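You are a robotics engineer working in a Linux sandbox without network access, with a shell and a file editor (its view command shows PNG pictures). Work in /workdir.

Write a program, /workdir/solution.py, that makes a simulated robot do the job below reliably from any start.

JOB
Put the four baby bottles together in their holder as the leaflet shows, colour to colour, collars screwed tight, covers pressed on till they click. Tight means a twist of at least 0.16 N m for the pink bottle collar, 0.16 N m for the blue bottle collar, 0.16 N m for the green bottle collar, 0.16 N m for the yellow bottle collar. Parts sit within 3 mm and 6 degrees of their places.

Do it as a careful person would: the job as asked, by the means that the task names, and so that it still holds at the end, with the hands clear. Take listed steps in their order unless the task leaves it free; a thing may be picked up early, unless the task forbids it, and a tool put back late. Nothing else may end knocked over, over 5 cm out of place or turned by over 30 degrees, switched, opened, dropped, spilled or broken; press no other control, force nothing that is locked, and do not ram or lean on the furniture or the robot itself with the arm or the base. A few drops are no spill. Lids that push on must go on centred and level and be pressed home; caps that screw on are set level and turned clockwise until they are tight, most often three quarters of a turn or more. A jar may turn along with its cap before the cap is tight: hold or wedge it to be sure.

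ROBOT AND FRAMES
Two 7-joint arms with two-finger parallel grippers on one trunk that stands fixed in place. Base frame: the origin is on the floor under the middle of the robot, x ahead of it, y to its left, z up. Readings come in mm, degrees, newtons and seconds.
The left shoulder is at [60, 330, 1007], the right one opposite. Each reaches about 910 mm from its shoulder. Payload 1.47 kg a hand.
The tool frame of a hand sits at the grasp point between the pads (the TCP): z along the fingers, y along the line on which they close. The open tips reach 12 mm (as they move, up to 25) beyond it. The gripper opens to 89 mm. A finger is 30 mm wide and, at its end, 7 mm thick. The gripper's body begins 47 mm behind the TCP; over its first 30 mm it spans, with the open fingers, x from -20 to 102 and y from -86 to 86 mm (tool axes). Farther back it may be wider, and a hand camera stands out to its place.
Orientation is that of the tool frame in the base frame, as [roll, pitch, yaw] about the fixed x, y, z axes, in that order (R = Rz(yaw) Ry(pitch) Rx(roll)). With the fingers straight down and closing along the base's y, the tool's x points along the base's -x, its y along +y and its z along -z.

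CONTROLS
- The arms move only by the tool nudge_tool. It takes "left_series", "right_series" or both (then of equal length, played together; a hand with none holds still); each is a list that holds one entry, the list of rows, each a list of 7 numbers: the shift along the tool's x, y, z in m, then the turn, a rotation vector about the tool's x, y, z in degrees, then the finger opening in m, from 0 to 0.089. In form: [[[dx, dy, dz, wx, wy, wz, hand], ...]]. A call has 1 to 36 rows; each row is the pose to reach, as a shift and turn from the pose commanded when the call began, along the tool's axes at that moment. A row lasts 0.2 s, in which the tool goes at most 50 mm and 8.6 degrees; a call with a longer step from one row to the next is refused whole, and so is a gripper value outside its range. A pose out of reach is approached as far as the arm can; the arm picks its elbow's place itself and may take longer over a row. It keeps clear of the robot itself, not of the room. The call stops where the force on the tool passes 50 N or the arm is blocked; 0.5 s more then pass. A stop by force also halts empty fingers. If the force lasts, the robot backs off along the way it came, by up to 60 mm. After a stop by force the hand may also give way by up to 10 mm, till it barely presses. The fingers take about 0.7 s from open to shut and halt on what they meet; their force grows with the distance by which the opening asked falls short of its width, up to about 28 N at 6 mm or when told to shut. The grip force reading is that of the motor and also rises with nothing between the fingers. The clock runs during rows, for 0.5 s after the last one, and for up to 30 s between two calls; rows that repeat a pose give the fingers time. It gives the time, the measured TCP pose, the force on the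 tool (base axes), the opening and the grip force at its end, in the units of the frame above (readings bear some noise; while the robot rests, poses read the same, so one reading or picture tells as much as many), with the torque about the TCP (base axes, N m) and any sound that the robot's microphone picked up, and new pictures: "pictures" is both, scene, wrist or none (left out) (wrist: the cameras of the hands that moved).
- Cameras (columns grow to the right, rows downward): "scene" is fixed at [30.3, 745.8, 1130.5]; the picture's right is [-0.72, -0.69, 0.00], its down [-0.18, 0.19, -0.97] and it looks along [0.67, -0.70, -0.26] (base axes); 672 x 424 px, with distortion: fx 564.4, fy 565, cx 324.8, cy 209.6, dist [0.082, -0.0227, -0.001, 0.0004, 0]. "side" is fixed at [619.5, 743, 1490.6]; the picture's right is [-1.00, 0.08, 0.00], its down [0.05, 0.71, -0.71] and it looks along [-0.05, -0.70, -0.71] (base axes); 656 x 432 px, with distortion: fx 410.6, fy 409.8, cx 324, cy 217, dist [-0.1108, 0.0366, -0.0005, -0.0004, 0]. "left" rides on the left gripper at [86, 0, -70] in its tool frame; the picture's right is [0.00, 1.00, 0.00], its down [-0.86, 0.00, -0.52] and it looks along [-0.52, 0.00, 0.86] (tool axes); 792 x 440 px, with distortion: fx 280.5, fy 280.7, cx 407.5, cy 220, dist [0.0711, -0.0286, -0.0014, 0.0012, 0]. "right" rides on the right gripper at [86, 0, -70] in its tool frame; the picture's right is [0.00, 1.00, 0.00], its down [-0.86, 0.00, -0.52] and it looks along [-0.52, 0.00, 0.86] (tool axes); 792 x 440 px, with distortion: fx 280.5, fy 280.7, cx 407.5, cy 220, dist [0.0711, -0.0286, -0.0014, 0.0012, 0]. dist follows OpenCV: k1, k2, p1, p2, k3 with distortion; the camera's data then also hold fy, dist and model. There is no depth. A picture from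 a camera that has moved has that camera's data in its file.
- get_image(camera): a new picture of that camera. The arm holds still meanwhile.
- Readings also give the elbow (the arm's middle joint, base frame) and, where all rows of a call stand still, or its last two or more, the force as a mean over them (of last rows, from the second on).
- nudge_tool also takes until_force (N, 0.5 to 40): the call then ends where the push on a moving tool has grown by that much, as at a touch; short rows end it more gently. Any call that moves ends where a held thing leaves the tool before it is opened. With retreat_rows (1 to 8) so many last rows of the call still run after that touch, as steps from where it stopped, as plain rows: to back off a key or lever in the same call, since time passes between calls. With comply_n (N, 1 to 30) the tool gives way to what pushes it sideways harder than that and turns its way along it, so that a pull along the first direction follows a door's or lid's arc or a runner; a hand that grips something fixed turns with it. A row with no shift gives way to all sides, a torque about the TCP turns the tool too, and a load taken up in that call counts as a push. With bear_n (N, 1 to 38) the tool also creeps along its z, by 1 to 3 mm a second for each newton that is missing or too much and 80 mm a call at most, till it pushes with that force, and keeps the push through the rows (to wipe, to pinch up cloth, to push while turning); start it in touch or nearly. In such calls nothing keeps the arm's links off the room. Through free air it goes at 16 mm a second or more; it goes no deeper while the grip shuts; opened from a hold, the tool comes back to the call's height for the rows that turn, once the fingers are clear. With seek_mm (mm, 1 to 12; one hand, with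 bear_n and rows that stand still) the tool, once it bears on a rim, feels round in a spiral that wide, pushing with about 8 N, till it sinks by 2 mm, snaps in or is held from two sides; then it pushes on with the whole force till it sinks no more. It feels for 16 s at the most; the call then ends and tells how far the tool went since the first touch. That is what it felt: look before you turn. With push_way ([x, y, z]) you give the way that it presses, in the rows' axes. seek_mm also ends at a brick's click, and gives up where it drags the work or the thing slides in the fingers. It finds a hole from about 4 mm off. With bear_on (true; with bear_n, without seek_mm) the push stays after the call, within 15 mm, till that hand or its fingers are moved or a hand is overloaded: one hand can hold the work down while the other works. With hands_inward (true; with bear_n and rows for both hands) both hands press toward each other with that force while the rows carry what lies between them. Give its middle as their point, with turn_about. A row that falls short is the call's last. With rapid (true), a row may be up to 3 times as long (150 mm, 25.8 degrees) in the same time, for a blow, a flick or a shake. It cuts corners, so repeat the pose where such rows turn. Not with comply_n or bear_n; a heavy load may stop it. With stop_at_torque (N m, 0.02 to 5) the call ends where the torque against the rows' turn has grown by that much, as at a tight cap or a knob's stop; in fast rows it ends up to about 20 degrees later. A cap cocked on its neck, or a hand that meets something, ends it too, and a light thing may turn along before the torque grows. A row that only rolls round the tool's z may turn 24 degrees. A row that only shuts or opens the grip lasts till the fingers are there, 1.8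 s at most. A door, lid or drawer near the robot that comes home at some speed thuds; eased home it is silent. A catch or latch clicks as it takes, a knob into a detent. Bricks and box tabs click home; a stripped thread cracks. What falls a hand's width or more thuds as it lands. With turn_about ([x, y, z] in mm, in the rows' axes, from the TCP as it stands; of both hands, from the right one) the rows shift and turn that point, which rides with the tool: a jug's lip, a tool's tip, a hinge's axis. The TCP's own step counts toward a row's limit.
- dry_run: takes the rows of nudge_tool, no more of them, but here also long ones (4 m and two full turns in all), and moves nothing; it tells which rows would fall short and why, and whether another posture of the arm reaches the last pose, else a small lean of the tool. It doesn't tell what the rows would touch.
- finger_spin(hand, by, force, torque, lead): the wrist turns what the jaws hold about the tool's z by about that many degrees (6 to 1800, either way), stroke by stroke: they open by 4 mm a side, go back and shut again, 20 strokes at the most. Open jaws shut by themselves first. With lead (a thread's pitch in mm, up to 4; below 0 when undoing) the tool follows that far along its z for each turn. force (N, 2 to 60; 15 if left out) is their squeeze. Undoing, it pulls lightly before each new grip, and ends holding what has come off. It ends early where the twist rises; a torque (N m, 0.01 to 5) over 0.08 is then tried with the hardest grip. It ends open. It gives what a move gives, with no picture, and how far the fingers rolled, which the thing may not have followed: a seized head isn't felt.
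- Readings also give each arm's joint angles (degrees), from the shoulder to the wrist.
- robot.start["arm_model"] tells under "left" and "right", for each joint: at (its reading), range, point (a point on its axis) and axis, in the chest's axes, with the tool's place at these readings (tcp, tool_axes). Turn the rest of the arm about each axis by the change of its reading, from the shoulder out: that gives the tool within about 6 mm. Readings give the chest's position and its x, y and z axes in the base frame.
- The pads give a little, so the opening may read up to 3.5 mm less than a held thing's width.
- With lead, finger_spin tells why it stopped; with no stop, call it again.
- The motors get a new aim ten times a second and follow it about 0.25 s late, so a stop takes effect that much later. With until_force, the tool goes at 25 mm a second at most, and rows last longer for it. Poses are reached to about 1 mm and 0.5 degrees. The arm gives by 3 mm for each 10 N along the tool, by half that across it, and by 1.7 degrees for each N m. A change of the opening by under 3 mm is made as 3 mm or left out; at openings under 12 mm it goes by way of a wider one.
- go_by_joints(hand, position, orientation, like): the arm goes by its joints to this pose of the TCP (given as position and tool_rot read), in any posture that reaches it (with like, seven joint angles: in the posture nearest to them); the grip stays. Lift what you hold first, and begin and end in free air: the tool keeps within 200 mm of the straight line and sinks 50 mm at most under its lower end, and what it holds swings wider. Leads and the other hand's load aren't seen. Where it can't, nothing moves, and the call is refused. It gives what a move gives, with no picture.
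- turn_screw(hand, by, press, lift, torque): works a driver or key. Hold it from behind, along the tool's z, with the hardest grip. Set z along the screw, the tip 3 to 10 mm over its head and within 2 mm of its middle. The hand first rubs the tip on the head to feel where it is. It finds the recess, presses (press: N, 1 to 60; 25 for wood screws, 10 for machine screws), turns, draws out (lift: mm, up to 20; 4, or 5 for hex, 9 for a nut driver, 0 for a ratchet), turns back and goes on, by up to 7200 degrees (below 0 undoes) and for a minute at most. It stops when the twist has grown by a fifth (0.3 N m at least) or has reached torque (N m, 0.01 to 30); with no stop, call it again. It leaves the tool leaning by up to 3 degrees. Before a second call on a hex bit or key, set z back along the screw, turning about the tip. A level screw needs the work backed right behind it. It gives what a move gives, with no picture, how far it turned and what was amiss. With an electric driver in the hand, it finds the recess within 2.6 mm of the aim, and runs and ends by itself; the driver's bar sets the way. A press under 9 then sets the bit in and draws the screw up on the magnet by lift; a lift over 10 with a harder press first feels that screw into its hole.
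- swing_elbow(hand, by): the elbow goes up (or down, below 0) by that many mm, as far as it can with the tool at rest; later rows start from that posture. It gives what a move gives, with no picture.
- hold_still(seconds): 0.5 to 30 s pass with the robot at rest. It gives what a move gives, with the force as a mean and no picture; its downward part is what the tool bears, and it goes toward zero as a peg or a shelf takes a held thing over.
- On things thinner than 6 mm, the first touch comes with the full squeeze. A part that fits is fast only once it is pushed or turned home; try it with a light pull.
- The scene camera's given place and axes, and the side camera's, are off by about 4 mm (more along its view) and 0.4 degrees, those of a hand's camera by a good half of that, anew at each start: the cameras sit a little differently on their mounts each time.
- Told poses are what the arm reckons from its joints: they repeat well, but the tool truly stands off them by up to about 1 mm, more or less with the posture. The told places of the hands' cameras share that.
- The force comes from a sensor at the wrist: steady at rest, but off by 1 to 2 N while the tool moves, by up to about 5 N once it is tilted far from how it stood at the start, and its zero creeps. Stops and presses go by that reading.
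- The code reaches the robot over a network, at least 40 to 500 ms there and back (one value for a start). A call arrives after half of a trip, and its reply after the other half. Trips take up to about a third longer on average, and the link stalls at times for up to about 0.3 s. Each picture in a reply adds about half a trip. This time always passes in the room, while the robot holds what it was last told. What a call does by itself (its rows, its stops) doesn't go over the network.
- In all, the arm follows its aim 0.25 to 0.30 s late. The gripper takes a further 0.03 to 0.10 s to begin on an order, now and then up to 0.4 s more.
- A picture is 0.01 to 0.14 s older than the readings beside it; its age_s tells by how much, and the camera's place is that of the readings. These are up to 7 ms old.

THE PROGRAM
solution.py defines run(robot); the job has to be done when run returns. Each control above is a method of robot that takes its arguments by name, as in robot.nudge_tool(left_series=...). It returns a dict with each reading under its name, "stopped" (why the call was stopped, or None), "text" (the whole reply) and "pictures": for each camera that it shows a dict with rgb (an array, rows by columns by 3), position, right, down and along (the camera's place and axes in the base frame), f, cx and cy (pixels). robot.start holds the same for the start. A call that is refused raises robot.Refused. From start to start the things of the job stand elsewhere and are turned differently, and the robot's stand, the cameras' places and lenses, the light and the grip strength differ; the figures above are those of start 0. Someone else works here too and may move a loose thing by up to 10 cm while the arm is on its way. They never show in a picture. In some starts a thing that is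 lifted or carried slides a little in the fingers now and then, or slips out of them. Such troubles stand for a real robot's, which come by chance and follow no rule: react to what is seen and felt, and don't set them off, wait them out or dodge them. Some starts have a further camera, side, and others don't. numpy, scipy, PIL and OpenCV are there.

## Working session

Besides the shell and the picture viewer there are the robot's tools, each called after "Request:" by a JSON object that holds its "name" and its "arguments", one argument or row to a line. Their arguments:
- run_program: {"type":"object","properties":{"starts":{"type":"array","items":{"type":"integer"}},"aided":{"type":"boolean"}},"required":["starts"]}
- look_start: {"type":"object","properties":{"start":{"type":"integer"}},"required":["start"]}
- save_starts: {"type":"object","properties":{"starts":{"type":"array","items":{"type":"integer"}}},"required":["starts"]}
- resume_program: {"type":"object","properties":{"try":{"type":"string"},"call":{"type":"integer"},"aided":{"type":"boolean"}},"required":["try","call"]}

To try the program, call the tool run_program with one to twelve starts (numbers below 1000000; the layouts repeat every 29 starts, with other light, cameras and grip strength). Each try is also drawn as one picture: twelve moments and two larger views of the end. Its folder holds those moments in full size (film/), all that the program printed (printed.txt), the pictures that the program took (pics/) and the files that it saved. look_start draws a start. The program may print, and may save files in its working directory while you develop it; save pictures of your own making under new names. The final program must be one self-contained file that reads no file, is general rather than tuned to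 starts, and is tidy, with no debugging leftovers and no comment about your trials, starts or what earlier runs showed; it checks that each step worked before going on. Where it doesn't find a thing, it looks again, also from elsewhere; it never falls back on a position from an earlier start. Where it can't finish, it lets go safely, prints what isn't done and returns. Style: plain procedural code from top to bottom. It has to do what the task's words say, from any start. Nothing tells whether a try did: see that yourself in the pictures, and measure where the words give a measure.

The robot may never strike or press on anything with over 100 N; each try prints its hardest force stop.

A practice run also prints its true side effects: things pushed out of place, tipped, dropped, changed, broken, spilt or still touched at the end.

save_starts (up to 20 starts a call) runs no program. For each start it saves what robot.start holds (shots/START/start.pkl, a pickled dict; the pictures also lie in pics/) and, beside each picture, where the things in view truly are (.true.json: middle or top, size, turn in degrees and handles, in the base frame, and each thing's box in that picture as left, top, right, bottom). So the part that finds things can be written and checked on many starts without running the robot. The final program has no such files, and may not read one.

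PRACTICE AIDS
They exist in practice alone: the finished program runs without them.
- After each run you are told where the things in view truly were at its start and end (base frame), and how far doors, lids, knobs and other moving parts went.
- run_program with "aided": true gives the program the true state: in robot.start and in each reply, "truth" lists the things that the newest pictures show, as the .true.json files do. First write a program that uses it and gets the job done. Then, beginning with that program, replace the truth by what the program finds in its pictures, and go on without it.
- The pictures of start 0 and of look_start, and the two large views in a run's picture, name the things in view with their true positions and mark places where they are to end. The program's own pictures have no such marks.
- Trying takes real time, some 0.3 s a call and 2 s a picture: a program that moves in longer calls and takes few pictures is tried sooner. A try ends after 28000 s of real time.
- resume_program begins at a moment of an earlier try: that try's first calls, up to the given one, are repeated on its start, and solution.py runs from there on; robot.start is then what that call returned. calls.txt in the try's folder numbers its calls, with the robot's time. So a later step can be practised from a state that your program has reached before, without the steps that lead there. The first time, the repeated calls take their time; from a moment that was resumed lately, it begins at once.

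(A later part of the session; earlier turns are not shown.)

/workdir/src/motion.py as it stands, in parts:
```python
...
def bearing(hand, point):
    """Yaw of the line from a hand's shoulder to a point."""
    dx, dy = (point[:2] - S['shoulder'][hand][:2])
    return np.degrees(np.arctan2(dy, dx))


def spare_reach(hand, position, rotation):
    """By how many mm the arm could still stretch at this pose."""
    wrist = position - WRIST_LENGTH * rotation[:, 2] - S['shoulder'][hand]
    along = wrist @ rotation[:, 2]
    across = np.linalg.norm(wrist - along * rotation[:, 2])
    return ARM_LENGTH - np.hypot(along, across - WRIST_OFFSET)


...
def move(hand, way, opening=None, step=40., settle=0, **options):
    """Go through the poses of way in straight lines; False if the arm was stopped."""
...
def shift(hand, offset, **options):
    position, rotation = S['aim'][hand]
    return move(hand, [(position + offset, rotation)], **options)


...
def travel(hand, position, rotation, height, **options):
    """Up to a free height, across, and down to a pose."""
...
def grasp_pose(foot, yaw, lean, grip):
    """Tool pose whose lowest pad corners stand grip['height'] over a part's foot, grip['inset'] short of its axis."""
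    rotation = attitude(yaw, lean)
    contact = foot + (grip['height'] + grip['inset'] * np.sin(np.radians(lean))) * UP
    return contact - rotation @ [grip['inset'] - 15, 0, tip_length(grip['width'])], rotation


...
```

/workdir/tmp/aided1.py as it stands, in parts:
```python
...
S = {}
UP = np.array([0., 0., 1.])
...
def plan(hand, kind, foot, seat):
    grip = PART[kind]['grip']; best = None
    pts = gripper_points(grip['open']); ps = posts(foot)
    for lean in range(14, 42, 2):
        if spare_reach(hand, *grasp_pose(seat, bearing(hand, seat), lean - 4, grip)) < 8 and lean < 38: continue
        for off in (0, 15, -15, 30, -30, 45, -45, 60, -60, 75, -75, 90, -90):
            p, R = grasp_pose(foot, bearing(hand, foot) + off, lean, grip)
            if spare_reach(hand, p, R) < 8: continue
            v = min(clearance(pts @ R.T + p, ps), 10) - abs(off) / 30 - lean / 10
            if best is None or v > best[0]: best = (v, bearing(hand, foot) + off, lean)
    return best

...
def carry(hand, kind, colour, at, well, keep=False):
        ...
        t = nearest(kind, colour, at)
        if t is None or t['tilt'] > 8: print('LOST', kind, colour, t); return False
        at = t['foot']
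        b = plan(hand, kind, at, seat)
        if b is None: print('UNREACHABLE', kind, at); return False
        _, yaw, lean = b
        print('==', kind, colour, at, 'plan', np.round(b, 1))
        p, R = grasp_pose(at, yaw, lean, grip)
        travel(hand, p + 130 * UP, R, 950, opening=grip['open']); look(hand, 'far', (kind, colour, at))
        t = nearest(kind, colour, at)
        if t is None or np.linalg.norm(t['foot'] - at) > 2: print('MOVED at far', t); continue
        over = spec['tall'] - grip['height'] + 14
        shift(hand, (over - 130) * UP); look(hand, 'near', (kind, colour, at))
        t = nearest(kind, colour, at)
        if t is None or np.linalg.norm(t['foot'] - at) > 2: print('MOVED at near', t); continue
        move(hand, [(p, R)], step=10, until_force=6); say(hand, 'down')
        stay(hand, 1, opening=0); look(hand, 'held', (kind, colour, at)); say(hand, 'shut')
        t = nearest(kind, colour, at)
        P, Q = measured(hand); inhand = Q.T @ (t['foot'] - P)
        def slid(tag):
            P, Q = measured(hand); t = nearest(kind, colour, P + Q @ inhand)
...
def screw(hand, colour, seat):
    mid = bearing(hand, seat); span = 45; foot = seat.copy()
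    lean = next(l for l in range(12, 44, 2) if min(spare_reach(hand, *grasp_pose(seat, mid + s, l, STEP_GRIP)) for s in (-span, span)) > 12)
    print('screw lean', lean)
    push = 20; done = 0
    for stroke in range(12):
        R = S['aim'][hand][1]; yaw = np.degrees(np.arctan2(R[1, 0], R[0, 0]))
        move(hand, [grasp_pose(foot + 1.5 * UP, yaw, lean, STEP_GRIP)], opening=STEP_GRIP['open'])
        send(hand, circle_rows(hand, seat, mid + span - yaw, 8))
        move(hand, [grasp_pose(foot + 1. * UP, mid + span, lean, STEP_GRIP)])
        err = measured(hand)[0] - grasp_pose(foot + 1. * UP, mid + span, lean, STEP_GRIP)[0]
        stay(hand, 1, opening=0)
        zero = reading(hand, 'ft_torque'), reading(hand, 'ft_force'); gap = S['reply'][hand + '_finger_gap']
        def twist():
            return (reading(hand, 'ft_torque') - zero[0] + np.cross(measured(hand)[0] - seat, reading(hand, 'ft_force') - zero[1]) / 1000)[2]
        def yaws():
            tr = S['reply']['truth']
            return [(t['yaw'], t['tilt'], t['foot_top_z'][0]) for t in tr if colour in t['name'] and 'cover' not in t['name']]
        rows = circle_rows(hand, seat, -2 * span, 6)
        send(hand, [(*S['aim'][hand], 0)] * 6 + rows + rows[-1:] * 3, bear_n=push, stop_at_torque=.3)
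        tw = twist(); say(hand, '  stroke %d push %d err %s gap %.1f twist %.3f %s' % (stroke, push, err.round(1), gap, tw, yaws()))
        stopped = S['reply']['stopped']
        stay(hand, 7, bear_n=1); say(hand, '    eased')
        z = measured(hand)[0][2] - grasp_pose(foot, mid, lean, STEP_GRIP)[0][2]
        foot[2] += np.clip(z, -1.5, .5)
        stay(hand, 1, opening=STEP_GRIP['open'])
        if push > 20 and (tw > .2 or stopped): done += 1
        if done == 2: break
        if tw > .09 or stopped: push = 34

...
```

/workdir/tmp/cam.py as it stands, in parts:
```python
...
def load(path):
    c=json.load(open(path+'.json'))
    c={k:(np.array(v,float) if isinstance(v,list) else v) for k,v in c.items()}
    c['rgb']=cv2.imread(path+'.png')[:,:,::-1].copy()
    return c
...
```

```bash
cd /workdir; head -110 runs/016_start13/printed.txt | cut -c1-150
```

```text
== bottle yellow [762. 418. 740.] plan [ 8.2  7.1 18. ]
down 69.7 [759.9, 417.8, 807.3] F [-0.3, 0.0, -0.3] gap 70.0  
shut 72.9 [760.6, 417.2, 807.5] F [-0.5, 0.0, -0.4] gap 52.0  
lift 75.3 [760.4, 417.1, 920.0] F [-0.3, -0.2, -0.6] gap 52.0  
across 81.2 [749.7, -10.2, 921.2] F [-0.3, 0.1, -0.9] gap 52.0  
touch -0.1 89.2 [750.0, -11.5, 812.4] F [-0.2, 0.1, 0.6] gap 52.0 stopped in row 9 (left hand): the force on the tool changed  
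   placed (array([-0.1, -0.1,  0. ]), 0)
== bottle green [606. 303. 740.] plan [ 8.6 -2.8 14. ]
down 104.2 [605.6, 303.1, 806.5] F [-0.2, -0.1, -0.3] gap 70.0  
shut 107.4 [605.8, 303.1, 806.9] F [-0.2, -0.3, -0.4] gap 51.2  
lift 109.0 [605.6, 303.1, 919.7] F [0.2, 0.1, -0.7] gap 51.2  
across 113.3 [751.4, 66.4, 920.3] F [-0.2, 0.0, -0.6] gap 51.2  
touch 0.1 121.3 [751.0, 65.6, 812.0] F [-0.1, 0.1, 0.3] gap 51.2 stopped in row 9 (left hand): the force on the tool changed  
   placed (array([-0.1, -0.1,  0. ]), 0)
== bottle blue [622. 403. 740.] plan [ 8.6  7.4 14. ]
down 139.4 [621.3, 403.3, 806.1] F [-0.3, 0.1, -0.5] gap 70.5  
shut 142.4 [621.5, 403.3, 807.5] F [-0.1, 0.0, 2.2] gap 51.5  
lift 144.0 [620.6, 403.2, 919.6] F [-0.3, -0.1, -0.9] gap 51.5  
across 147.9 [749.8, 145.1, 921.8] F [-0.2, 0.2, -0.6] gap 51.5  
touch -0.1 155.1 [750.2, 145.0, 812.4] F [-0.1, -0.1, 0.0] gap 51.5 stopped in row 9 (left hand): the force on the tool changed  
   placed (array([-0.1, -0.1,  0. ]), 0)
== bottle pink [766. 303. 740.] plan [ 8.6 -2.2 14. ]
down 171.3 [764.9, 303.1, 807.4] F [-0.6, 0.5, 0.1] gap 69.5  
shut 174.4 [764.8, 303.1, 807.3] F [-0.5, 0.3, -0.2] gap 51.2  
lift 176.8 [765.0, 303.0, 919.0] F [-0.1, 0.0, -0.6] gap 51.2  
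across 180.4 [750.7, 223.2, 920.2] F [-0.2, 0.3, -0.4] gap 51.2  
touch -0.0 187.8 [750.6, 221.9, 812.3] F [-0.3, 0.1, -0.2] gap 51.2 stopped in row 9 (left hand): the force on the tool changed  
   placed (array([ 0.9, -0.1,  0. ]), 0)
== vent None [ 749.  -151.   750.5] plan [  6.8 -34.9  32. ]
down 203.5 [743.6, -148.1, 839.1] F [-0.2, 0.5, 0.1] gap 50.5  
shut 205.9 [743.7, -147.9, 839.2] F [-0.2, 0.5, 0.0] gap 33.5  
lift 208.3 [744.1, -147.7, 949.5] F [-0.5, 0.5, 0.4] gap 33.5  
across 214.2 [745.0, 222.0, 950.5] F [-0.2, 0.2, -0.3] gap 33.5  
touch 0.8 221.5 [744.6, 223.1, 873.5] F [-0.5, 0.3, 0.6] gap 33.5 stopped in row 5 (left hand): the force on the tool changed  
   placed (array([-0.1, -0.1,  0.5]), 0)
== vent None [ 813.  -135.   750.5] plan [ 6.4 14.5 36. ]
down 239.1 [805.3, -136.2, 836.8] F [-0.7, 0.0, 0.9] gap 50.0  
shut 242.1 [805.3, -136.1, 837.5] F [-0.5, -0.1, 0.5] gap 34.5  
lift 243.8 [805.1, -135.7, 949.2] F [-0.7, -0.1, 0.6] gap 34.5  
across 247.5 [744.9, 140.2, 948.3] F [-0.7, -0.3, 1.2] gap 34.5  
touch 0.6 253.7 [744.5, 140.4, 871.6] F [-0.7, -0.3, 1.6] gap 34.5 stopped in row 4 (right hand): the force on the tool changed 
   placed (array([-0.1,  0.9,  0.5]), 0)
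== vent None [ 765.  -215.   750.5] plan [ 7.4  9.3 26. ]
down 268.0 [762.4, -215.7, 837.2] F [-0.1, -0.2, 0.2] gap 50.5  
shut 270.6 [762.4, -215.7, 837.1] F [0.0, -0.3, 0.3] gap 34.0  
lift 272.4 [761.3, -216.2, 948.9] F [-0.4, -0.3, 0.5] gap 34.0  
across 276.9 [748.3, 63.7, 948.8] F [-0.7, -0.2, 0.5] gap 34.0  
touch 0.7 283.8 [748.3, 63.6, 871.3] F [-0.2, -0.3, 1.1] gap 34.0 stopped in row 4 (right hand): the force on the tool changed 
   placed (array([-0.1, -0.1,  0.5]), 0)
== vent None [ 829.  -199.   750.5] plan [ 8.2  9.7 18. ]
down 297.8 [829.3, -199.7, 836.8] F [-0.1, 0.1, 0.0] gap 50.5  
shut 300.5 [829.1, -199.3, 837.6] F [-0.1, 0.0, 0.3] gap 34.5  
lift 302.3 [827.5, -199.8, 948.5] F [-0.2, -0.3, -0.1] gap 34.5  
across 306.0 [751.6, -12.2, 948.2] F [-0.4, 0.0, 0.4] gap 34.5  
touch 54.2 311.9 [753.8, -11.3, 925.3] F [-0.6, 0.1, 0.0] gap 34.5  
seek 42.4 324.7 [755.7, -10.4, 913.5] F [-0.8, 0.0, 0.1] gap 34.5  
   placed (array([-0.1, -0.1,  0.5]), 0)
== teat None [661.  11. 740.] plan [  8. -28.  20.]
down 338.3 [663.4, 26.1, 839.7] F [-3.0, 2.8, 3.0] gap 30.5 stopped in row 2 (left hand): the force on the tool changed  
shut 341.0 [662.8, 26.4, 838.8] F [-2.7, 2.0, 1.5] gap 0.0  
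lift 342.8 [664.1, 25.9, 993.8] F [-0.4, 0.3, -0.5] gap 0.0  
   SLID lift teat [-8.000e-01 -1.000e-01 -1.553e+02] tilt 0 [661.  11. 740.] gap 0.0
DROPPED teat None
[('bottle teat', [677.0, 291.0, 740.0], 0), ('bottle teat', [663.0, 191.0, 740.0], 0), ('bottle teat', [665.0, 71.0, 740.0], 0), ('bottle teat', [661.
== teat None [661.  11. 740.] plan [  8. -28.  20.]
down 356.8 [658.6, 21.3, 941.1] F [-1.1, 0.7, 5.6] gap 30.0  
shut 359.4 [658.6, 21.2, 941.2] F [-1.3, 0.9, 5.7] gap 0.0  
lift 361.3 [656.9, 21.4, 1093.6] F [-0.4, 0.4, 0.1] gap 0.0  
   SLID lift teat [   4.5   -2.4 -152. ] tilt 0 [661.  11. 740.] gap 0.0
DROPPED teat None
[('bottle teat', [677.0, 291.0, 740.0], 0), ('bottle teat', [663.0, 191.0, 740.0], 0), ('bottle teat', [665.0, 71.0, 740.0], 0), ('bottle teat', [661.
== teat None [661.  11. 740.] plan [  8. -28.  20.]
down 375.5 [657.0, 20.6, 948.8] F [-1.0, 0.6, 0.0] gap 30.5  
shut 377.9 [657.0, 20.6, 948.9] F [-0.9, 0.5, 0.0] gap 0.0  
lift 380.5 [656.5, 20.9, 1104.5] F [-0.9, 0.4, 0.4] gap 0.0  
   SLID lift teat [ 6.000e-01 -1.000e-01 -1.573e+02] tilt 0 [661.  11. 740.] gap 0.0
DROPPED teat None
[('bottle teat', [677.0, 291.0, 740.0], 0), ('bottle teat', [663.0, 191.0, 740.0], 0), ('bottle teat', [665.0, 71.0, 740.0], 0), ('bottle teat', [661.
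== teat None [661.  11. 740.] plan [  8.6 -28.   14. ]
down 395.5 [658.2, 24.9, 953.6] F [-0.9, 0.6, 0.1] gap 30.0  
shut 398.2 [658.2, 24.9, 953.7] F [-0.9, 0.6, 0.3] gap 0.0  
lift 400.1 [658.7, 25.1, 1110.8] F [-1.0, 0.8, 0.4] gap 0.0  
   SLID lift teat [-4.000e-01 -1.000e-01 -1.566e+02] tilt 0 [661.  11. 740.] gap 0.0
DROPPED teat None
[('bottle teat', [677.0, 291.0, 740.0], 0), ('bottle teat', [663.0, 191.0, 740.0], 0), ('bottle teat', [665.0, 71.0, 740.0], 0), ('bottle teat', [661.
== teat None [661.  11. 740.] plan [  8.6 -28.   14. ]
down 415.9 [662.7, 29.7, 852.1] F [-1.2, 0.6, -0.9] gap 29.5 stopped in row 2 (left hand): the force on the tool changed  
shut 419.2 [663.4, 29.4, 853.8] F [-0.8, 0.3, 0.0] gap 0.0  
lift 421.0 [662.8, 27.8, 1009.9] F [-0.9, 0.1, -0.2] gap 0.0  
   SLID lift teat [   0.3    1.6 -156.5] tilt 0 [661.  11. 740.] gap 0.0
DROPPED teat None
[('bottle teat', [677.0, 291.0, 740.0], 0), ('bottle teat', [663.0, 191.0, 740.0], 0), ('bottle teat', [665.0, 71.0, 740.0], 0), ('bottle teat', [661.
== teat None [661.  11. 740.] plan [  8.6 -28.   14. ]
down 435.1 [659.9, 17.8, 943.9] F [-0.7, 0.4, 0.0] gap 29.5  
shut 437.7 [659.9, 17.8, 944.0] F [-0.8, 0.3, 0.0] gap 0.0  
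lift 439.6 [659.1, 18.2, 1100.9] F [-1.2, 0.5, 0.1] gap 0.0  
   SLID lift teat [   0.5   -0.7 -157. ] tilt 0 [661.  11. 740.] gap 0.0
DROPPED teat None
[('bottle teat', [677.0, 291.0, 740.0], 0), ('bottle teat', [663.0, 191.0, 740.0], 0), ('bottle teat', [665.0, 71.0, 740.0], 0), ('bottle teat', [661.
== teat None [661.  11. 740.] plan [  8.6 -28.   14. ]
down 455.5 [659.3, 17.8, 948.9] F [-0.6, 0.0, 0.2] gap 30.0  
shut 458.1 [659.3, 17.7, 948.9] F [-0.7, 0.0, 0.1] gap 0.0  
lift 460.6 [659.7, 16.8, 1105.4] F [-0.6, 0.2, 0.1] gap 0.0  
   SLID lift teat [   0.6    0.4 -156.5] tilt 0 [661.  11. 740.] gap 0.0
DROPPED teat None
[('bottle teat', [677.0, 291.0, 740.0], 0), ('bottle teat', [663.0, 191.0, 740.0], 0), ('bottle teat', [665.0, 71.0, 740.0], 0), ('bottle teat', [661.
== teat None [661.  11. 740.] plan [  8.6 -28.   14. ]
down 475.6 [659.7, 17.0, 951.4] F [-0.8, 0.4, 0.0] gap 30.0  
shut 478.2 [659.7, 17.1, 951.4] F [-0.7, 0.4, -0.1] gap 0.0  
lift 480.0 [659.9, 17.6, 1107.1] F [-0.3, -0.1, -0.6] gap 0.0  
```

View /workdir/runs/016_start13/film.png

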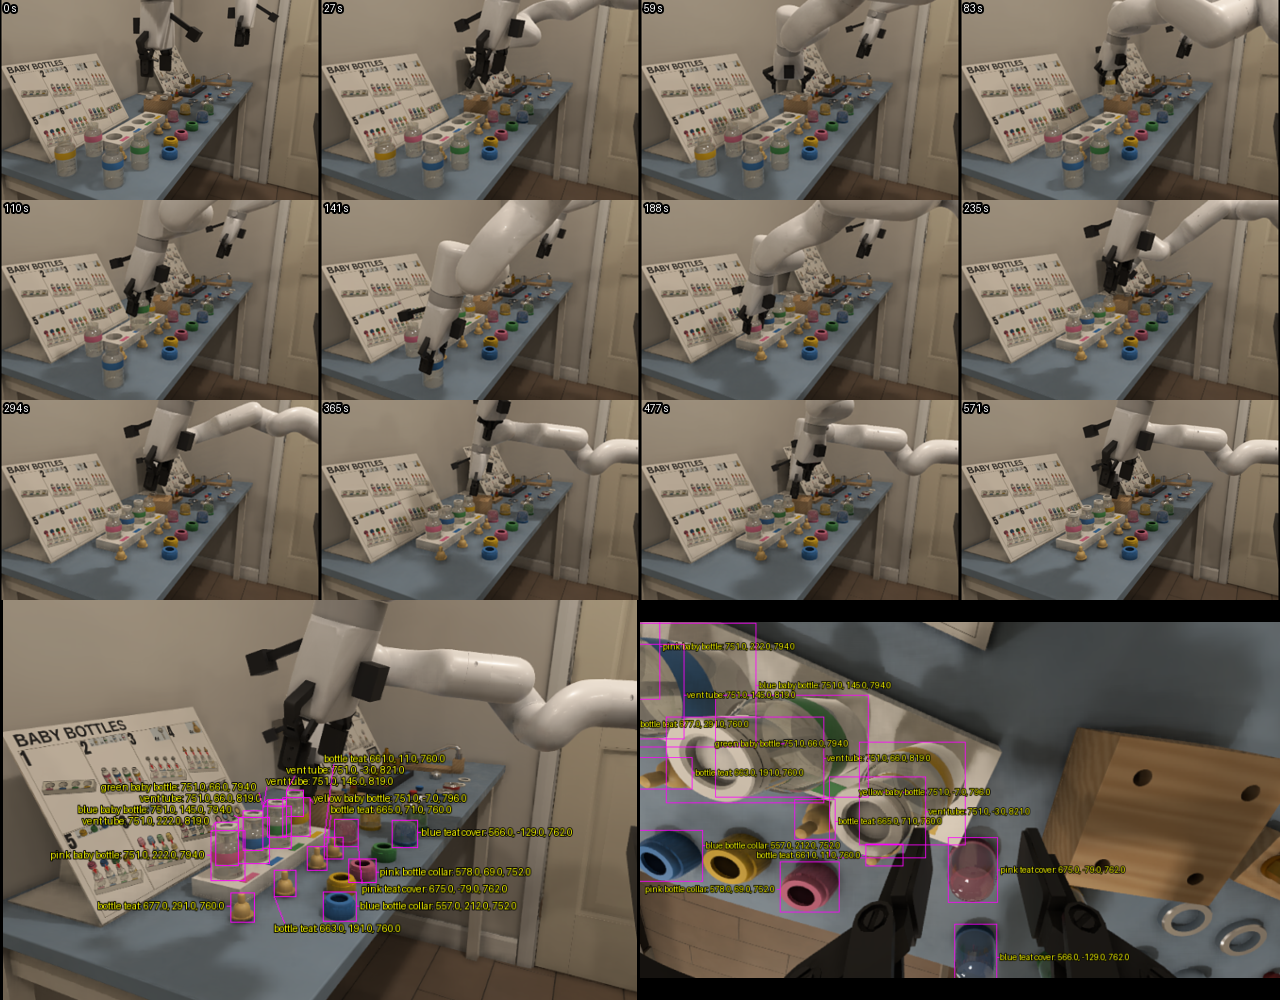

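```bash
cd /workdir; python3 - <<'E'
import pickle,numpy as np
exec(open('solution.py').read().split('LOG = []')[0])
S['shoulder']={'left': np.array([60., 330, 1007]), 'right': np.array([60., -330, 1007])}
L=pickle.load(open('runs/016_start13/log.pkl','rb'))
for e in L[:72]:
    if e['tag'] in('survey','far','above','lifted','over','placed'): print(e['time'],e['hand'],e['tag'],e['pose'][0],round(spare_reach(e['hand'],*e['pose']),1))
E
cat > solution.py <<'E'
def run(robot):
    print(robot.start['text'])
E
grep -n " 29[0-9]\.\| 30[0-9]\.\| 31[0-9]\." runs/016_start13/calls.txt
```

```text
12.4 right survey [ 649.  -100.  1000.5] 131.8
15.2 right survey [ 600.  -199.3  979.3] 209.6
20.4 right survey [700.   21.1 928.8] 91.5
23.9 right survey [680.1  30.2 910.2] 71.7
28.3 right survey [719.9 -19.4 909.6] 85.6
36.0 left survey [ 640.2  199.2 1001.3] 165.5
39.5 left survey [ 620.3  398.8 1000.4] 193.6
45.5 left survey [639.9  -1.2 999.7] 112.2
50.2 left survey [700.4 148.6 929.9] 142.0
53.8 left survey [699.6 119.3 909.7] 82.6
58.7 left survey [700.1  79.8 909.8] 108.1
63.4 left far [760.2 416.9 937.7] 73.2
77.3 left lifted [760.3 417.1 920.5] 77.1
83.2 left above [748.9 -11.2 919.8] 17.6
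86.3 left over [749.2 -10.6 842.3] 27.7
93.2 left placed [749.3 -11.3 912.3] 17.0
97.8 left far [604.9 303.8 936.6] 210.6
110.2 left lifted [605.7 303.1 919.9] 215.2
115.3 left above [751.5  66.4 920.1] 27.2
118.3 left over [751.4  66.3 841.6] 39.4
126.7 left placed [751.3  67.  912.3] 29.3
132.9 left far [620.7 403.1 936.3] 191.5
145.2 left lifted [621.1 403.1 919.7] 196.7
149.1 left above [749.4 145.2 921.6] 53.8
152.1 left over [749.4 145.4 843.2] 66.7
159.8 left placed [749.4 144.7 911.9] 55.8
164.9 left far [765.5 303.4 937. ] 55.4
178.8 left lifted [765.1 303.4 919.9] 61.7
181.6 left above [750.2 222.1 920.2] 68.0
184.5 left over [750.3 221.9 841.9] 80.9
193.2 left placed [750.2 222.7 911.7] 70.0
198.6 left far [ 740.9 -145.5  969.8] 0.5
210.3 left lifted [ 744.1 -147.9  949.6] -0.0
216.2 left above [744.8 223.  950.9] 138.0
219.2 left over [744.6 222.5 885.6] 148.5
225.1 left placed [744.3 222.6 932.9] 142.5
232.8 right far [ 804.9 -135.8  967.2] 73.3
245.0 right lifted [ 805.1 -135.9  948.3] 77.0
248.7 right above [744.2 139.9 947.3] 18.2
251.7 right over [744.3 140.2 882.5] 24.4
257.4 right placed [744.3 140.3 931.7] 20.4
261.6 right far [ 761.4 -215.5  967.3] 94.0
273.6 right lifted [ 761.3 -216.1  948.4] 98.9
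278.9 right above [748.1  63.8 947.4] 19.6
281.9 right over [747.8  63.8 881.8] 30.0
287.5 right placed [747.7  64.5 931.1] 22.8
292.1 right far [ 822.9 -179.6  966.9] -0.0
303.7 right lifted [ 827.5 -199.7  948.4] 0.3
307.4 right above [751.6 -12.3 947.9] 16.9
309.9 right over [752.6 -11.9 940.2] 17.7
328.6 right placed [754.2 -11.1 972.9] 5.5
334.1 left far [664.4  27.  937.5] 134.0
344.0 left lifted [664.5  25.6 994.2] 119.2
146:146 290.9 s nudge_tool
147:147 292.1 s nudge_tool
148:148 294.5 s nudge_tool
149:149 295.7 s nudge_tool
150:150 297.8 s nudge_tool
151:151 299.3 s nudge_tool
152:152 300.5 s nudge_tool
153:153 302.3 s nudge_tool
154:154 303.7 s nudge_tool
155:155 306.0 s nudge_tool
156:156 307.4 s nudge_tool
157:157 308.7 s nudge_tool
158:158 309.9 s nudge_tool
159:159 311.9 s nudge_tool
```

```bash
cd /workdir
python3 - <<'E'
s=open('tmp/aided1.py').read()
s=s.replace("""        if spare_reach(hand, *grasp_pose(seat, bearing(hand, seat), lean - 4, grip)) < 8 and lean < 38: continue
""","""        high = np.array([0, 0, HIGH[kind]])
        if spare_reach(hand, *grasp_pose(seat * [1, 1, 0] + high, bearing(hand, seat), lean, grip)) < 22: continue
""").replace("if spare_reach(hand, p, R) < 8: continue","if spare_reach(hand, p + (HIGH[kind] - foot[2]) * UP, R) < 22: continue")
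s=s.replace("LOG = []","""LOG = []
HIGH = dict(bottle=853, vent=862, teat=897, collar=897, cover=905)
def within(hand, p, R):
    inward = (S['shoulder'][hand] - p) * [1, 1, 0]
    while spare_reach(hand, p, R) < 22: p = p + 3 * inward / np.linalg.norm(inward)
    return p""")
s=s.replace("travel(hand, p + 130 * UP, R, 950, opening=grip['open'])","travel(hand, within(hand, p + 130 * UP, R), R, 950, opening=grip['open'])")
s=s.replace("shift(hand, (over - 130) * UP); look","move(hand, [(p + over * UP, R)]); look")
s=s.replace("for s in (-span, span)) > 12)","for s in (-span, span)) > 20)")
s=s.replace("    for lean in range(14, 42, 2):","    for lean in range(14, 43, 2):")
open('tmp/aided1.py','w').write(s)
open('/workdir/solution.py','w').write(s.replace('#MOTION',open('/workdir/src/motion.py').read()))
E
```

```text
(no output)
```

Request:
{"name": "run_program", "arguments": {
  "starts": [8,11,21,5],
  "aided": true
}}

```text
start 8: the program ran to its end; ended at 914 s after 474 calls; force stops 0; side effects: none; picture: runs/017_start8/film.png
truly, at the start (base frame, mm): pink baby bottle middle [685.0, 294.0, 789.0], turned -99.0 degrees; vent tube middle [738.0, -176.0, 784.0], turned -79.0 degrees; bottle teat middle [664.0, 198.0, 760.0], turned -100.0 degrees; blue baby bottle middle [582.0, 424.0, 789.0], turned -95.0 degrees; vent tube middle [751.0, -241.0, 784.0], turned -79.0 degrees; bottle teat middle [663.0, 137.0, 760.0], turned -100.0 degrees; green baby bottle middle [566.0, 339.0, 789.0], turned -88.0 degrees; vent tube middle [803.0, -163.0, 784.0], turned -79.0 degrees; bottle teat middle [636.0, 58.0, 760.0], turned -59.0 degrees; yellow baby bottle middle [760.0, 374.0, 789.0], turned -85.0 degrees; vent tube middle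 [816.0, -228.0, 784.0], turned -79.0 degrees; bottle teat middle [645.0, -10.0, 760.0], turned -86.0 degrees; pink bottle collar middle [565.0, 75.0, 752.0], turned -99.0 degrees; pink teat cover middle [647.0, -82.0, 762.0], turned -85.0 degrees; blue bottle collar middle [543.0, 240.0, 752.0], turned -93.0 degrees; blue teat cover middle [555.0, -110.0, 762.0], turned -88.0 degrees
truly, at the end (base frame, mm): pink baby bottle middle [750.0, 221.0, 794.0], turned 32.0 degrees; vent tube middle [751.0, 221.0, 818.0], turned 109.0 degrees; bottle teat middle [750.0, 221.0, 868.0], turned 26.0 degrees; blue baby bottle middle [750.0, 145.0, 794.0], turned 48.0 degrees; vent tube middle [752.0, 66.0, 819.0], turned -56.0 degrees; bottle teat middle [750.0, 144.0, 868.0], turned -97.0 degrees; green baby bottle middle [751.0, 66.0, 794.0], turned -111.0 degrees; vent tube middle [751.0, 145.0, 818.0], turned 7.0 degrees; bottle teat middle [751.0, 67.0, 868.0], turned -55.0 degrees; yellow baby bottle middle [752.0, -12.0, 794.0], turned -110.0 degrees; vent tube middle [752.0, -13.0, 819.0], turned -61.0 degrees; bottle teat middle [751.0, -13.0, 868.0], turned -82.0 degrees; pink bottle collar middle [750.0, 221.0, 845.0], turned -148.0 degrees; pink teat cover middle [750.0, 221.0, 873.0], turned -53.0 degrees; blue bottle collar middle [750.0, 145.0, 845.0], turned -117.0 degrees; blue teat cover middle [750.0, 145.0, 874.0], turned -61.0 degrees
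885.9] F [-1.6, 1.6, 20.0] gap 16.4  
    eased 774.7 [753.8, 140.4, 886.0] F [0.0, 0.7, 2.3] gap 16.4  
  stroke 8 push 20 err [ 0.4  0.3 -0.4] gap 16.8 twist 0.049 [(-180.0, 1, 745.0), (29.0, 1, 833.0)] 790.1 [756.2, 139.7, 884.9] F [-4.3, 1.8, 19.8] gap 16.4  
    eased 792.2 [753.9, 139.4, 884.7] F [0.8, 1.2, 2.0] gap 16.8  
  stroke 9 push 20 err [-0.2  0.3  0.9] gap 16.8 twist 0.041 [(106.0, 1, 745.0), (-58.0, 1, 833.0)] 808.3 [756.2, 138.5, 885.9] F [-4.7, 1.4, 21.1] gap 24.8  
    eased 810.4 [753.5, 139.6, 886.1] F [0.2, -0.8, 2.3] gap 24.0  
  stroke 10 push 20 err [ 0.8 -0.   0.5] gap 24.8 twist 0.025 [(50.0, 0, 745.0), (-114.0, 0, 833.0)] 824.6 [757.4, 138.7, 885.8] F [-2.0, 0.0, 2.6] gap 22.8 stopped in row 21 (left hand): the torque grew by the amount 
    eased 826.7 [757.6, 139.5, 886.7] F [-0.5, 0.7, 0.9] gap 19.6  
  stroke 11 push 34 err [0.6 1.  0.9] gap 24.8 twist 0.021 [(48.0, 2, 744.0), (-117.0, 2, 832.0)] 838.0 [762.5, 144.5, 887.0] F [-2.5, 1.1, 3.6] gap 17.2 stopped in row 13 (left hand): the torque grew by the amount 
    eased 840.1 [762.7, 143.8, 887.3] F [-1.0, 1.9, 1.1] gap 17.2  
   placed (array([ 0.9, -1.1, -4.5]), 0)
== cover pink [647.  -82.  739.5] plan [  8.6 -35.1  14. ]
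down 852.9 [646.4, -81.5, 772.8] F [-0.9, 0.8, 0.8] gap 63.6  
shut 855.8 [646.6, -81.6, 773.0] F [-0.6, 0.3, 3.3] gap 42.0  
lift 858.4 [646.7, -81.5, 937.3] F [-0.4, 0.5, 0.6] gap 42.0  
across 862.7 [749.7, 221.1, 937.4] F [-0.3, 0.6, 0.4] gap 41.6  
touch 0.8 868.1 [750.2, 221.0, 885.3] F [-0.5, 0.1, 1.3] gap 46.4 stopped in row 5 (left hand): the force on the tool changed  
press 20 870.8 [753.2, 220.4, 883.8] F [-5.8, 1.3, 19.5] gap 46.4  ['heard: snap']
eased 873.1 [750.4, 220.8, 883.7] F [1.3, 0.4, 0.7] gap 46.4  
   placed (array([-1.1, -1.1, -1.5]), 0)
== cover blue [ 555.  -110.   739.5] plan [  8.6 -41.6  14. ]
down 886.3 [553.8, -109.6, 771.4] F [-0.2, 0.2, 0.6] gap 63.6  
shut 889.2 [554.1, -109.4, 772.3] F [-0.3, 0.6, 0.8] gap 41.6  
lift 891.1 [553.7, -109.4, 936.4] F [-0.2, 0.3, 0.0] gap 41.6  
across 894.7 [748.8, 144.1, 937.5] F [-0.3, 0.5, 0.8] gap 41.6  
touch 0.4 900.0 [749.1, 143.1, 884.2] F [-0.2, 0.2, 1.2] gap 46.8 stopped in row 5 (left hand): the force on the tool changed  
press 20 902.8 [752.0, 142.5, 883.8] F [-4.9, 1.8, 20.1] gap 46.8  
press 28 905.5 [753.5, 142.2, 883.3] F [-6.0, 2.1, 27.5] gap 46.8  ['heard: snap']
eased 907.8 [749.2, 143.8, 882.5] F [0.0, 0.2, 1.7] gap 46.8  
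   placed (array([-1.1,  0.9, -0.5]), 0)

start 11: the program ran to its end; ended at 832 s after 451 calls; force stops 0; side effects: none; picture: runs/017_start11/film.png
truly, at the start (base frame, mm): pink baby bottle middle [719.0, 315.0, 789.0], turned -80.0 degrees; vent tube middle [725.0, -168.0, 784.0], turned -88.0 degrees; bottle teat middle [672.0, 226.0, 760.0], turned -75.0 degrees; blue baby bottle middle [628.0, 416.0, 789.0], turned -76.0 degrees; vent tube middle [728.0, -234.0, 784.0], turned -88.0 degrees; bottle teat middle [656.0, 124.0, 760.0], turned -70.0 degrees; green baby bottle middle [551.0, 290.0, 789.0], turned -96.0 degrees; vent tube middle [791.0, -165.0, 784.0], turned -88.0 degrees; bottle teat middle [668.0, 48.0, 760.0], turned -78.0 degrees; yellow baby bottle middle [812.0, 422.0, 789.0], turned -87.0 degrees; vent tube middle [793.0, -231.0, 784.0], turned -88.0 degrees; bottle teat middle [618.0, -14.0, 760.0], turned -58.0 degrees; pink bottle collar middle [571.0, 60.0, 752.0], turned -73.0 degrees; pink teat cover middle [648.0, -114.0, 762.0], turned -78.0 degrees; blue bottle collar middle [564.0, 216.0, 752.0], turned -86.0 degrees; blue teat cover middle [565.0, -118.0, 762.0], turned -75.0 degrees
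truly, at the end (base frame, mm): pink baby bottle middle [751.0, 223.0, 794.0], turned -110.0 degrees; vent tube middle [751.0, 223.0, 818.0], turned 88.0 degrees; bottle teat middle [751.0, 222.0, 868.0], turned 52.0 degrees; blue baby bottle middle [751.0, 127.0, 798.0], turned 12.0 degrees; vent tube middle [751.0, 112.0, 818.0], turned 72.0 degrees; bottle teat middle [751.0, 83.0, 857.0], turned 38.0 degrees; green baby bottle middle [750.0, 59.0, 798.0], turned -105.0 degrees; vent tube middle [749.0, 53.0, 821.0], turned -64.0 degrees; bottle teat middle [749.0, 39.0, 872.0], turned -68.0 degrees; yellow baby bottle middle [752.0, -12.0, 794.0], turned -121.0 degrees; vent tube middle [751.0, -11.0, 819.0], turned -71.0 degrees; bottle teat middle [751.0, -12.0, 868.0], turned -54.0 degrees; pink bottle collar middle [751.0, 223.0, 845.0], turned 101.0 degrees; pink teat cover middle [751.0, 223.0, 874.0], turned -51.0 degrees; blue bottle collar middle [751.0, 97.0, 840.0], turned 167.0 degrees; blue teat cover middle [744.0, 171.0, 821.0], turned -73.0 degrees
-0.   0.4] gap 16.8 twist 0.069 [(85.0, 1, 744.0), (-107.0, 1, 832.0)] 717.3 [755.2, 138.7, 884.9] F [-5.5, 1.1, 20.6] gap 24.5  
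    eased 719.4 [753.9, 139.6, 884.9] F [-0.8, -0.1, 1.3] gap 24.5  
  stroke 9 push 20 err [ 0.3 -0.3  0.5] gap 17.3 twist 0.023 [(36.0, 2, 745.0), (-159.0, 2, 832.0)] 732.0 [758.2, 139.3, 886.9] F [-2.1, 0.1, 2.1] gap 24.7 stopped in row 17 (left hand): the torque grew by the amount 
    eased 734.1 [757.9, 139.5, 887.0] F [-0.9, 0.1, 0.5] gap 24.7  
  stroke 10 push 34 err [ 0.3 -0.1  0.3] gap 24.7 twist -0.007 [(35.0, 2, 745.0), (-168.0, 2, 832.0)] 743.9 [759.7, 145.2, 885.6] F [-3.4, 0.2, 3.5] gap 24.5 stopped in row 9 (left hand): the torque grew by the amount  
    eased 745.9 [760.2, 145.0, 886.3] F [-2.7, 0.8, 1.1] gap 24.7  
  stroke 11 push 34 err [ 0.9 -0.5  0.9] gap 24.7 twist 0.027 [(27.0, 3, 744.0), (178.0, 3, 832.0)] 754.4 [763.3, 145.0, 885.4] F [-2.6, 0.5, 3.2] gap 24.7 stopped in row 10 (left hand): the torque grew by the amount 
    eased 756.4 [763.5, 144.3, 886.7] F [-2.2, 0.0, 1.0] gap 24.7  
   placed (array([ -3.1, -45.1,  -7.5]), 34)
== cover pink [ 648.  -114.   739.5] plan [  8.6 -37.1  14. ]
down 769.0 [647.8, -113.2, 771.7] F [-0.6, 0.2, 0.7] gap 63.6  
shut 771.9 [648.4, -113.4, 772.8] F [-0.4, 0.5, 3.3] gap 42.7  
lift 774.5 [648.0, -113.7, 936.5] F [-0.7, 0.1, 0.8] gap 42.7  
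across 779.0 [750.6, 222.0, 938.5] F [-0.6, 0.6, 1.0] gap 42.7  
touch 0.2 784.3 [750.7, 222.1, 884.5] F [-0.2, 0.1, 1.4] gap 47.3 stopped in row 5 (left hand): the force on the tool changed  
press 20 786.9 [753.8, 220.7, 883.3] F [-5.1, 0.5, 20.0] gap 47.3  ['heard: snap']
eased 789.2 [750.6, 221.9, 883.4] F [-0.4, 0.1, 0.3] gap 47.3  
   placed (array([-0.1,  0.9, -0.5]), 0)
== cover blue [ 565.  -118.   739.5] plan [  8.6 -41.6  14. ]
down 802.0 [563.9, -117.6, 771.7] F [-0.5, 0.2, 1.1] gap 64.3  
shut 804.9 [564.1, -117.5, 771.9] F [-0.6, 0.2, 1.3] gap 43.2  
lift 806.7 [564.0, -117.7, 937.0] F [-0.6, 0.0, 0.5] gap 43.2  
across 810.5 [748.7, 144.5, 935.4] F [-0.5, 0.2, 0.9] gap 43.2  
touch -2.0 815.9 [749.0, 144.3, 881.4] F [-0.5, 0.4, 1.9] gap 43.2 stopped in row 5 (left hand): the force on the tool changed  
press 20 818.6 [752.9, 147.4, 875.0] F [-3.3, 5.8, 19.5] gap 43.2  
press 28 821.3 [755.4, 147.3, 874.8] F [-4.2, 7.1, 27.6] gap 43.2  
press 36 824.0 [757.9, 147.4, 874.6] F [-5.1, 7.7, 36.2] gap 43.7  
eased 826.3 [749.4, 144.9, 876.3] F [-0.4, 2.9, 3.0] gap 43.2  
   placed (array([ -7.1,  26.9, -53.5]), 51)

start 21: the program ran to its end; ended at 804 s after 456 calls; force stops 0; side effects: none; picture: runs/017_start21/film.png
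truly, at the start (base frame, mm): pink baby bottle middle [769.0, 317.0, 789.0], turned -73.0 degrees; vent tube middle [787.0, -150.0, 784.0], turned -118.0 degrees; bottle teat middle [636.0, 208.0, 760.0], turned -91.0 degrees; blue baby bottle middle [612.0, 422.0, 789.0], turned -99.0 degrees; vent tube middle [756.0, -209.0, 784.0], turned -118.0 degrees; bottle teat middle [648.0, 125.0, 760.0], turned -114.0 degrees; green baby bottle middle [574.0, 299.0, 789.0], turned -64.0 degrees; vent tube middle [845.0, -181.0, 784.0], turned -118.0 degrees; bottle teat middle [679.0, 59.0, 760.0], turned -82.0 degrees; yellow baby bottle middle [755.0, 411.0, 789.0], turned -110.0 degrees; vent tube middle [815.0, -240.0, 784.0], turned -118.0 degrees; bottle teat middle [654.0, -40.0, 760.0], turned -92.0 degrees; pink bottle collar middle [585.0, 73.0, 752.0], turned -90.0 degrees; pink teat cover middle [675.0, -111.0, 762.0], turned -81.0 degrees; blue bottle collar middle [681.0, 311.0, 752.0], turned -94.0 degrees; blue teat cover middle [594.0, -120.0, 762.0], turned -79.0 degrees
truly, at the end (base frame, mm): pink baby bottle middle [750.0, 222.0, 794.0], turned -84.0 degrees; vent tube middle [750.0, 223.0, 818.0], turned -92.0 degrees; bottle teat middle [750.0, 223.0, 868.0], turned -90.0 degrees; blue baby bottle middle [752.0, 145.0, 794.0], turned 154.0 degrees; vent tube middle [752.0, 144.0, 818.0], turned -177.0 degrees; bottle teat middle [752.0, 145.0, 868.0], turned 164.0 degrees; green baby bottle middle [752.0, 67.0, 794.0], turned -80.0 degrees; vent tube middle [752.0, 66.0, 819.0], turned -106.0 degrees; bottle teat middle [752.0, 66.0, 868.0], turned -93.0 degrees; yellow baby bottle middle [751.0, -13.0, 794.0], turned -143.0 degrees;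 vent tube middle [751.0, -12.0, 819.0], turned -100.0 degrees; bottle teat middle [752.0, -12.0, 868.0], turned -87.0 degrees; pink bottle collar middle [750.0, 222.0, 845.0], turned 35.0 degrees; pink teat cover middle [750.0, 222.0, 873.0], turned -54.0 degrees; blue bottle collar middle [752.0, 145.0, 845.0], turned -84.0 degrees; blue teat cover middle [752.0, 145.0, 873.0], turned -55.0 degrees
1, 877.2] F [-5.8, 1.7, 20.4] gap 40.9  
    eased 676.1 [753.8, 140.3, 877.3] F [0.9, -0.4, 2.6] gap 40.9  
  stroke 6 push 20 err [ 0.1 -0.  -0.3] gap 40.9 twist 0.031 [(-139.0, 1, 745.0), (-15.0, 1, 832.0)] 690.4 [755.5, 138.8, 877.1] F [-5.1, 2.0, 20.1] gap 40.3  
    eased 692.5 [753.6, 139.7, 877.1] F [0.5, 0.2, 2.4] gap 40.3  
  stroke 7 push 20 err [0.9 0.6 0.6] gap 40.3 twist 0.011 [(157.0, 1, 745.0), (-80.0, 1, 832.0)] 706.5 [757.8, 140.0, 877.5] F [-1.6, 0.4, 2.8] gap 40.3 stopped in row 19 (left hand): the torque grew by the amount 
    eased 708.6 [758.0, 139.8, 877.9] F [-2.0, 1.4, 0.8] gap 40.3  
  stroke 8 push 34 err [-0.2  0.8 -0.7] gap 41.2 twist -0.025 [(156.0, 1, 745.0), (-82.0, 1, 832.0)] 718.3 [758.2, 145.5, 877.1] F [-2.6, -0.5, 2.8] gap 40.9 stopped in row 9 (left hand): the torque grew by the amount  
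    eased 720.4 [758.9, 146.7, 878.0] F [-1.3, 0.8, 0.8] gap 40.9  
  stroke 9 push 34 err [1.  0.8 0.5] gap 40.3 twist -0.034 [(154.0, 4, 744.0), (-83.0, 4, 832.0)] 728.5 [762.5, 145.7, 880.4] F [-0.9, 0.1, 2.5] gap 40.9 stopped in row 9 (left hand): the torque grew by the amount  
    eased 730.5 [762.8, 145.4, 880.9] F [-0.1, 0.0, 0.5] gap 40.3  
   placed (array([-1.1,  0.9, -4.5]), 0)
== cover pink [ 675.  -111.   739.5] plan [  8.2 -35.6  18. ]
down 743.3 [672.7, -108.9, 771.8] F [-0.4, 0.8, 0.6] gap 64.5  
shut 746.2 [672.6, -109.1, 773.0] F [-0.4, 0.6, 0.7] gap 41.2  
lift 748.0 [672.4, -109.2, 936.3] F [-0.2, 0.2, -0.5] gap 41.2  
across 751.9 [745.6, 222.6, 937.6] F [-0.2, 0.9, 0.6] gap 41.2  
touch 0.1 757.2 [746.3, 222.0, 884.6] F [0.2, 0.6, 1.5] gap 46.5 stopped in row 5 (left hand): the force on the tool changed  
press 20 759.9 [748.7, 221.4, 883.0] F [-6.1, 1.8, 21.3] gap 46.8  ['heard: snap']
eased 762.2 [745.9, 222.0, 883.2] F [0.8, 0.4, 0.8] gap 46.5  
   placed (array([-1.1, -0.1, -1.5]), 0)
== cover blue [ 594.  -120.   739.5] plan [  8.6 -40.1  14. ]
down 775.3 [592.7, -119.6, 771.8] F [-0.5, 0.7, 0.7] gap 63.5  
shut 778.3 [593.1, -119.6, 772.4] F [-0.3, 0.6, 0.7] gap 42.5  
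lift 780.9 [593.1, -119.2, 937.8] F [-0.2, 0.7, 0.5] gap 42.5  
across 786.0 [750.1, 144.5, 937.3] F [-0.3, 0.4, 0.3] gap 42.5  
touch 0.5 792.1 [750.9, 143.7, 884.4] F [-0.5, 0.8, 1.5] gap 47.7 stopped in row 5 (left hand): the force on the tool changed  
press 20 794.8 [752.9, 142.4, 883.3] F [-4.4, 1.4, 20.0] gap 47.7  ['heard: snap']
eased 797.1 [750.5, 143.8, 882.9] F [0.1, 0.4, 0.8] gap 47.7  
   placed (array([ 0.9,  0.9, -1.5]), 0)

start 5: the program ran to its end; ended at 640 s after 366 calls; force stops 0; side effects: bb collar pink on the floor; picture: runs/017_start5/film.png
truly, at the start (base frame, mm): pink baby bottle middle [711.0, 291.0, 789.0], turned -106.0 degrees; vent tube middle [739.0, -174.0, 784.0], turned -63.0 degrees; bottle teat middle [668.0, 206.0, 760.0], turned -102.0 degrees; blue baby bottle middle [554.0, 418.0, 789.0], turned -84.0 degrees; vent tube middle [769.0, -233.0, 784.0], turned -63.0 degrees; bottle teat middle [679.0, 122.0, 760.0], turned -100.0 degrees; green baby bottle middle [598.0, 312.0, 789.0], turned -96.0 degrees; vent tube middle [798.0, -144.0, 784.0], turned -63.0 degrees; bottle teat middle [669.0, 53.0, 760.0], turned -94.0 degrees; yellow baby bottle middle [639.0, 418.0, 789.0], turned -81.0 degrees; vent tube middle [828.0, -203.0, 784.0], turned -63.0 degrees; bottle teat middle [669.0, -20.0, 760.0], turned -96.0 degrees; pink bottle collar middle [568.0, 77.0, 752.0], turned -100.0 degrees; pink teat cover middle [662.0, -95.0, 762.0], turned -97.0 degrees; blue bottle collar middle [582.0, 234.0, 752.0], turned -88.0 degrees; blue teat cover middle [557.0, -101.0, 762.0], turned -72.0 degrees
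truly, at the end (base frame, mm): pink baby bottle middle [751.0, 222.0, 794.0], turned -112.0 degrees; vent tube middle [751.0, 222.0, 819.0], turned -28.0 degrees; bottle teat middle [751.0, 222.0, 868.0], turned -115.0 degrees; blue baby bottle middle [751.0, 144.0, 794.0], turned 98.0 degrees; vent tube middle [752.0, 66.0, 819.0], turned -42.0 degrees; bottle teat middle [752.0, 143.0, 868.0], turned -180.0 degrees; green baby bottle middle [751.0, 66.0, 794.0], turned -118.0 degrees; vent tube middle [752.0, 144.0, 818.0], turned -77.0 degrees; bottle teat middle [751.0, 66.0, 868.0], turned -91.0 degrees; yellow baby bottle middle [751.0, -12.0, 794.0], turned -115.0 degrees; vent tube middle [751.0, -12.0, 819.0], turned -48.0 degrees; bottle teat middle [752.0, -12.0, 868.0], turned -92.0 degrees; pink bottle collar middle [565.0, 380.0, 24.0], turned 91.0 degrees; pink teat cover middle [662.0, -95.0, 762.0], turned -97.0 degrees; blue bottle collar middle [751.0, 144.0, 845.0], turned -104.0 degrees; blue teat cover middle [751.0, 144.0, 873.0], turned -46.0 degrees
troke 5 push 20 err [-0.3 -0.4 -0.1] gap 17.2 twist 0.013 [(-113.0, 1, 745.0), (142.0, 1, 833.0)] 512.9 [757.4, 139.2, 885.2] F [-0.5, 1.6, 20.0] gap 16.9  
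    eased 515.0 [753.8, 139.4, 885.5] F [0.8, 0.2, 2.3] gap 16.9  
  stroke 6 push 20 err [0.4 0.8 0.3] gap 16.9 twist 0.011 [(-125.0, 1, 745.0), (83.0, 1, 833.0)] 530.3 [757.3, 140.1, 885.5] F [-1.9, 1.8, 20.1] gap 16.9  
    eased 532.3 [754.7, 140.0, 885.7] F [1.1, -0.2, 2.3] gap 16.9  
  stroke 7 push 20 err [-0.3  1.1 -0.2] gap 16.9 twist -0.032 [(-174.0, 1, 745.0), (6.0, 1, 832.0)] 547.1 [755.4, 138.9, 885.1] F [-3.6, 1.0, 20.1] gap 24.4  
    eased 549.2 [753.3, 140.0, 885.0] F [0.9, -0.9, 1.8] gap 24.4  
  stroke 8 push 20 err [0.4 0.5 0.3] gap 16.9 twist 0.028 [(107.0, 2, 744.0), (-80.0, 2, 832.0)] 565.2 [756.7, 138.8, 884.8] F [-3.2, 1.8, 20.3] gap 24.7  
    eased 567.2 [754.0, 139.4, 884.7] F [1.1, 0.8, 2.5] gap 24.4  
  stroke 9 push 20 err [ 0.1 -0.4  0.7] gap 16.9 twist 0.025 [(101.0, 3, 744.0), (-91.0, 3, 832.0)] 577.0 [758.5, 142.4, 885.8] F [-1.4, 1.5, 3.0] gap 18.5 stopped in row 9 (left hand): the torque grew by the amount  
    eased 579.0 [758.6, 142.6, 885.8] F [0.0, 0.7, 0.4] gap 18.5  
  stroke 10 push 34 err [ 0.7 -0.2  0.3] gap 17.9 twist 0.024 [(101.0, 2, 745.0), (-97.0, 2, 832.0)] 586.7 [759.9, 144.8, 884.3] F [-2.6, 0.7, 3.5] gap 23.9 stopped in row 9 (left hand): the torque grew by the amount  
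    eased 588.8 [759.4, 145.4, 884.3] F [-2.2, 1.5, 0.9] gap 24.7  
  stroke 11 push 34 err [ 1.2 -0.1  1.3] gap 24.7 twist 0.016 [(98.0, 3, 745.0), (-104.0, 3, 832.0)] 596.9 [761.6, 144.8, 885.2] F [-1.9, 0.8, 2.0] gap 24.7 stopped in row 9 (left hand): the torque grew by the amount  
    eased 598.9 [761.9, 144.8, 885.3] F [-2.0, 1.6, 0.8] gap 24.7  
   placed (array([-0.1,  0.9, -4.5]), 0)
== cover blue [ 557.  -101.   739.5] plan [  8.6 -40.9  14. ]
down 613.0 [556.1, -100.4, 771.9] F [0.1, 0.5, -0.2] gap 63.7  
shut 615.9 [556.0, -100.6, 772.8] F [0.3, 0.5, 0.2] gap 43.2  
lift 617.6 [555.8, -100.1, 938.4] F [0.3, 0.0, -0.6] gap 43.2  
across 621.1 [750.4, 144.3, 937.6] F [0.2, 0.7, -0.6] gap 43.2  
touch -0.4 626.2 [750.4, 143.2, 883.9] F [0.1, 0.4, 0.5] gap 48.1 stopped in row 5 (left hand): the force on the tool changed  
press 20 628.9 [753.5, 142.5, 883.6] F [-3.3, 0.9, 19.4] gap 48.1  
press 28 631.5 [754.6, 142.0, 881.8] F [-6.4, 1.3, 27.7] gap 48.4  ['heard: snap']
eased 633.8 [750.7, 143.8, 881.4] F [0.5, -0.5, 1.9] gap 48.4  
   placed (array([-0.1, -0.1, -1.5]), 0)
```

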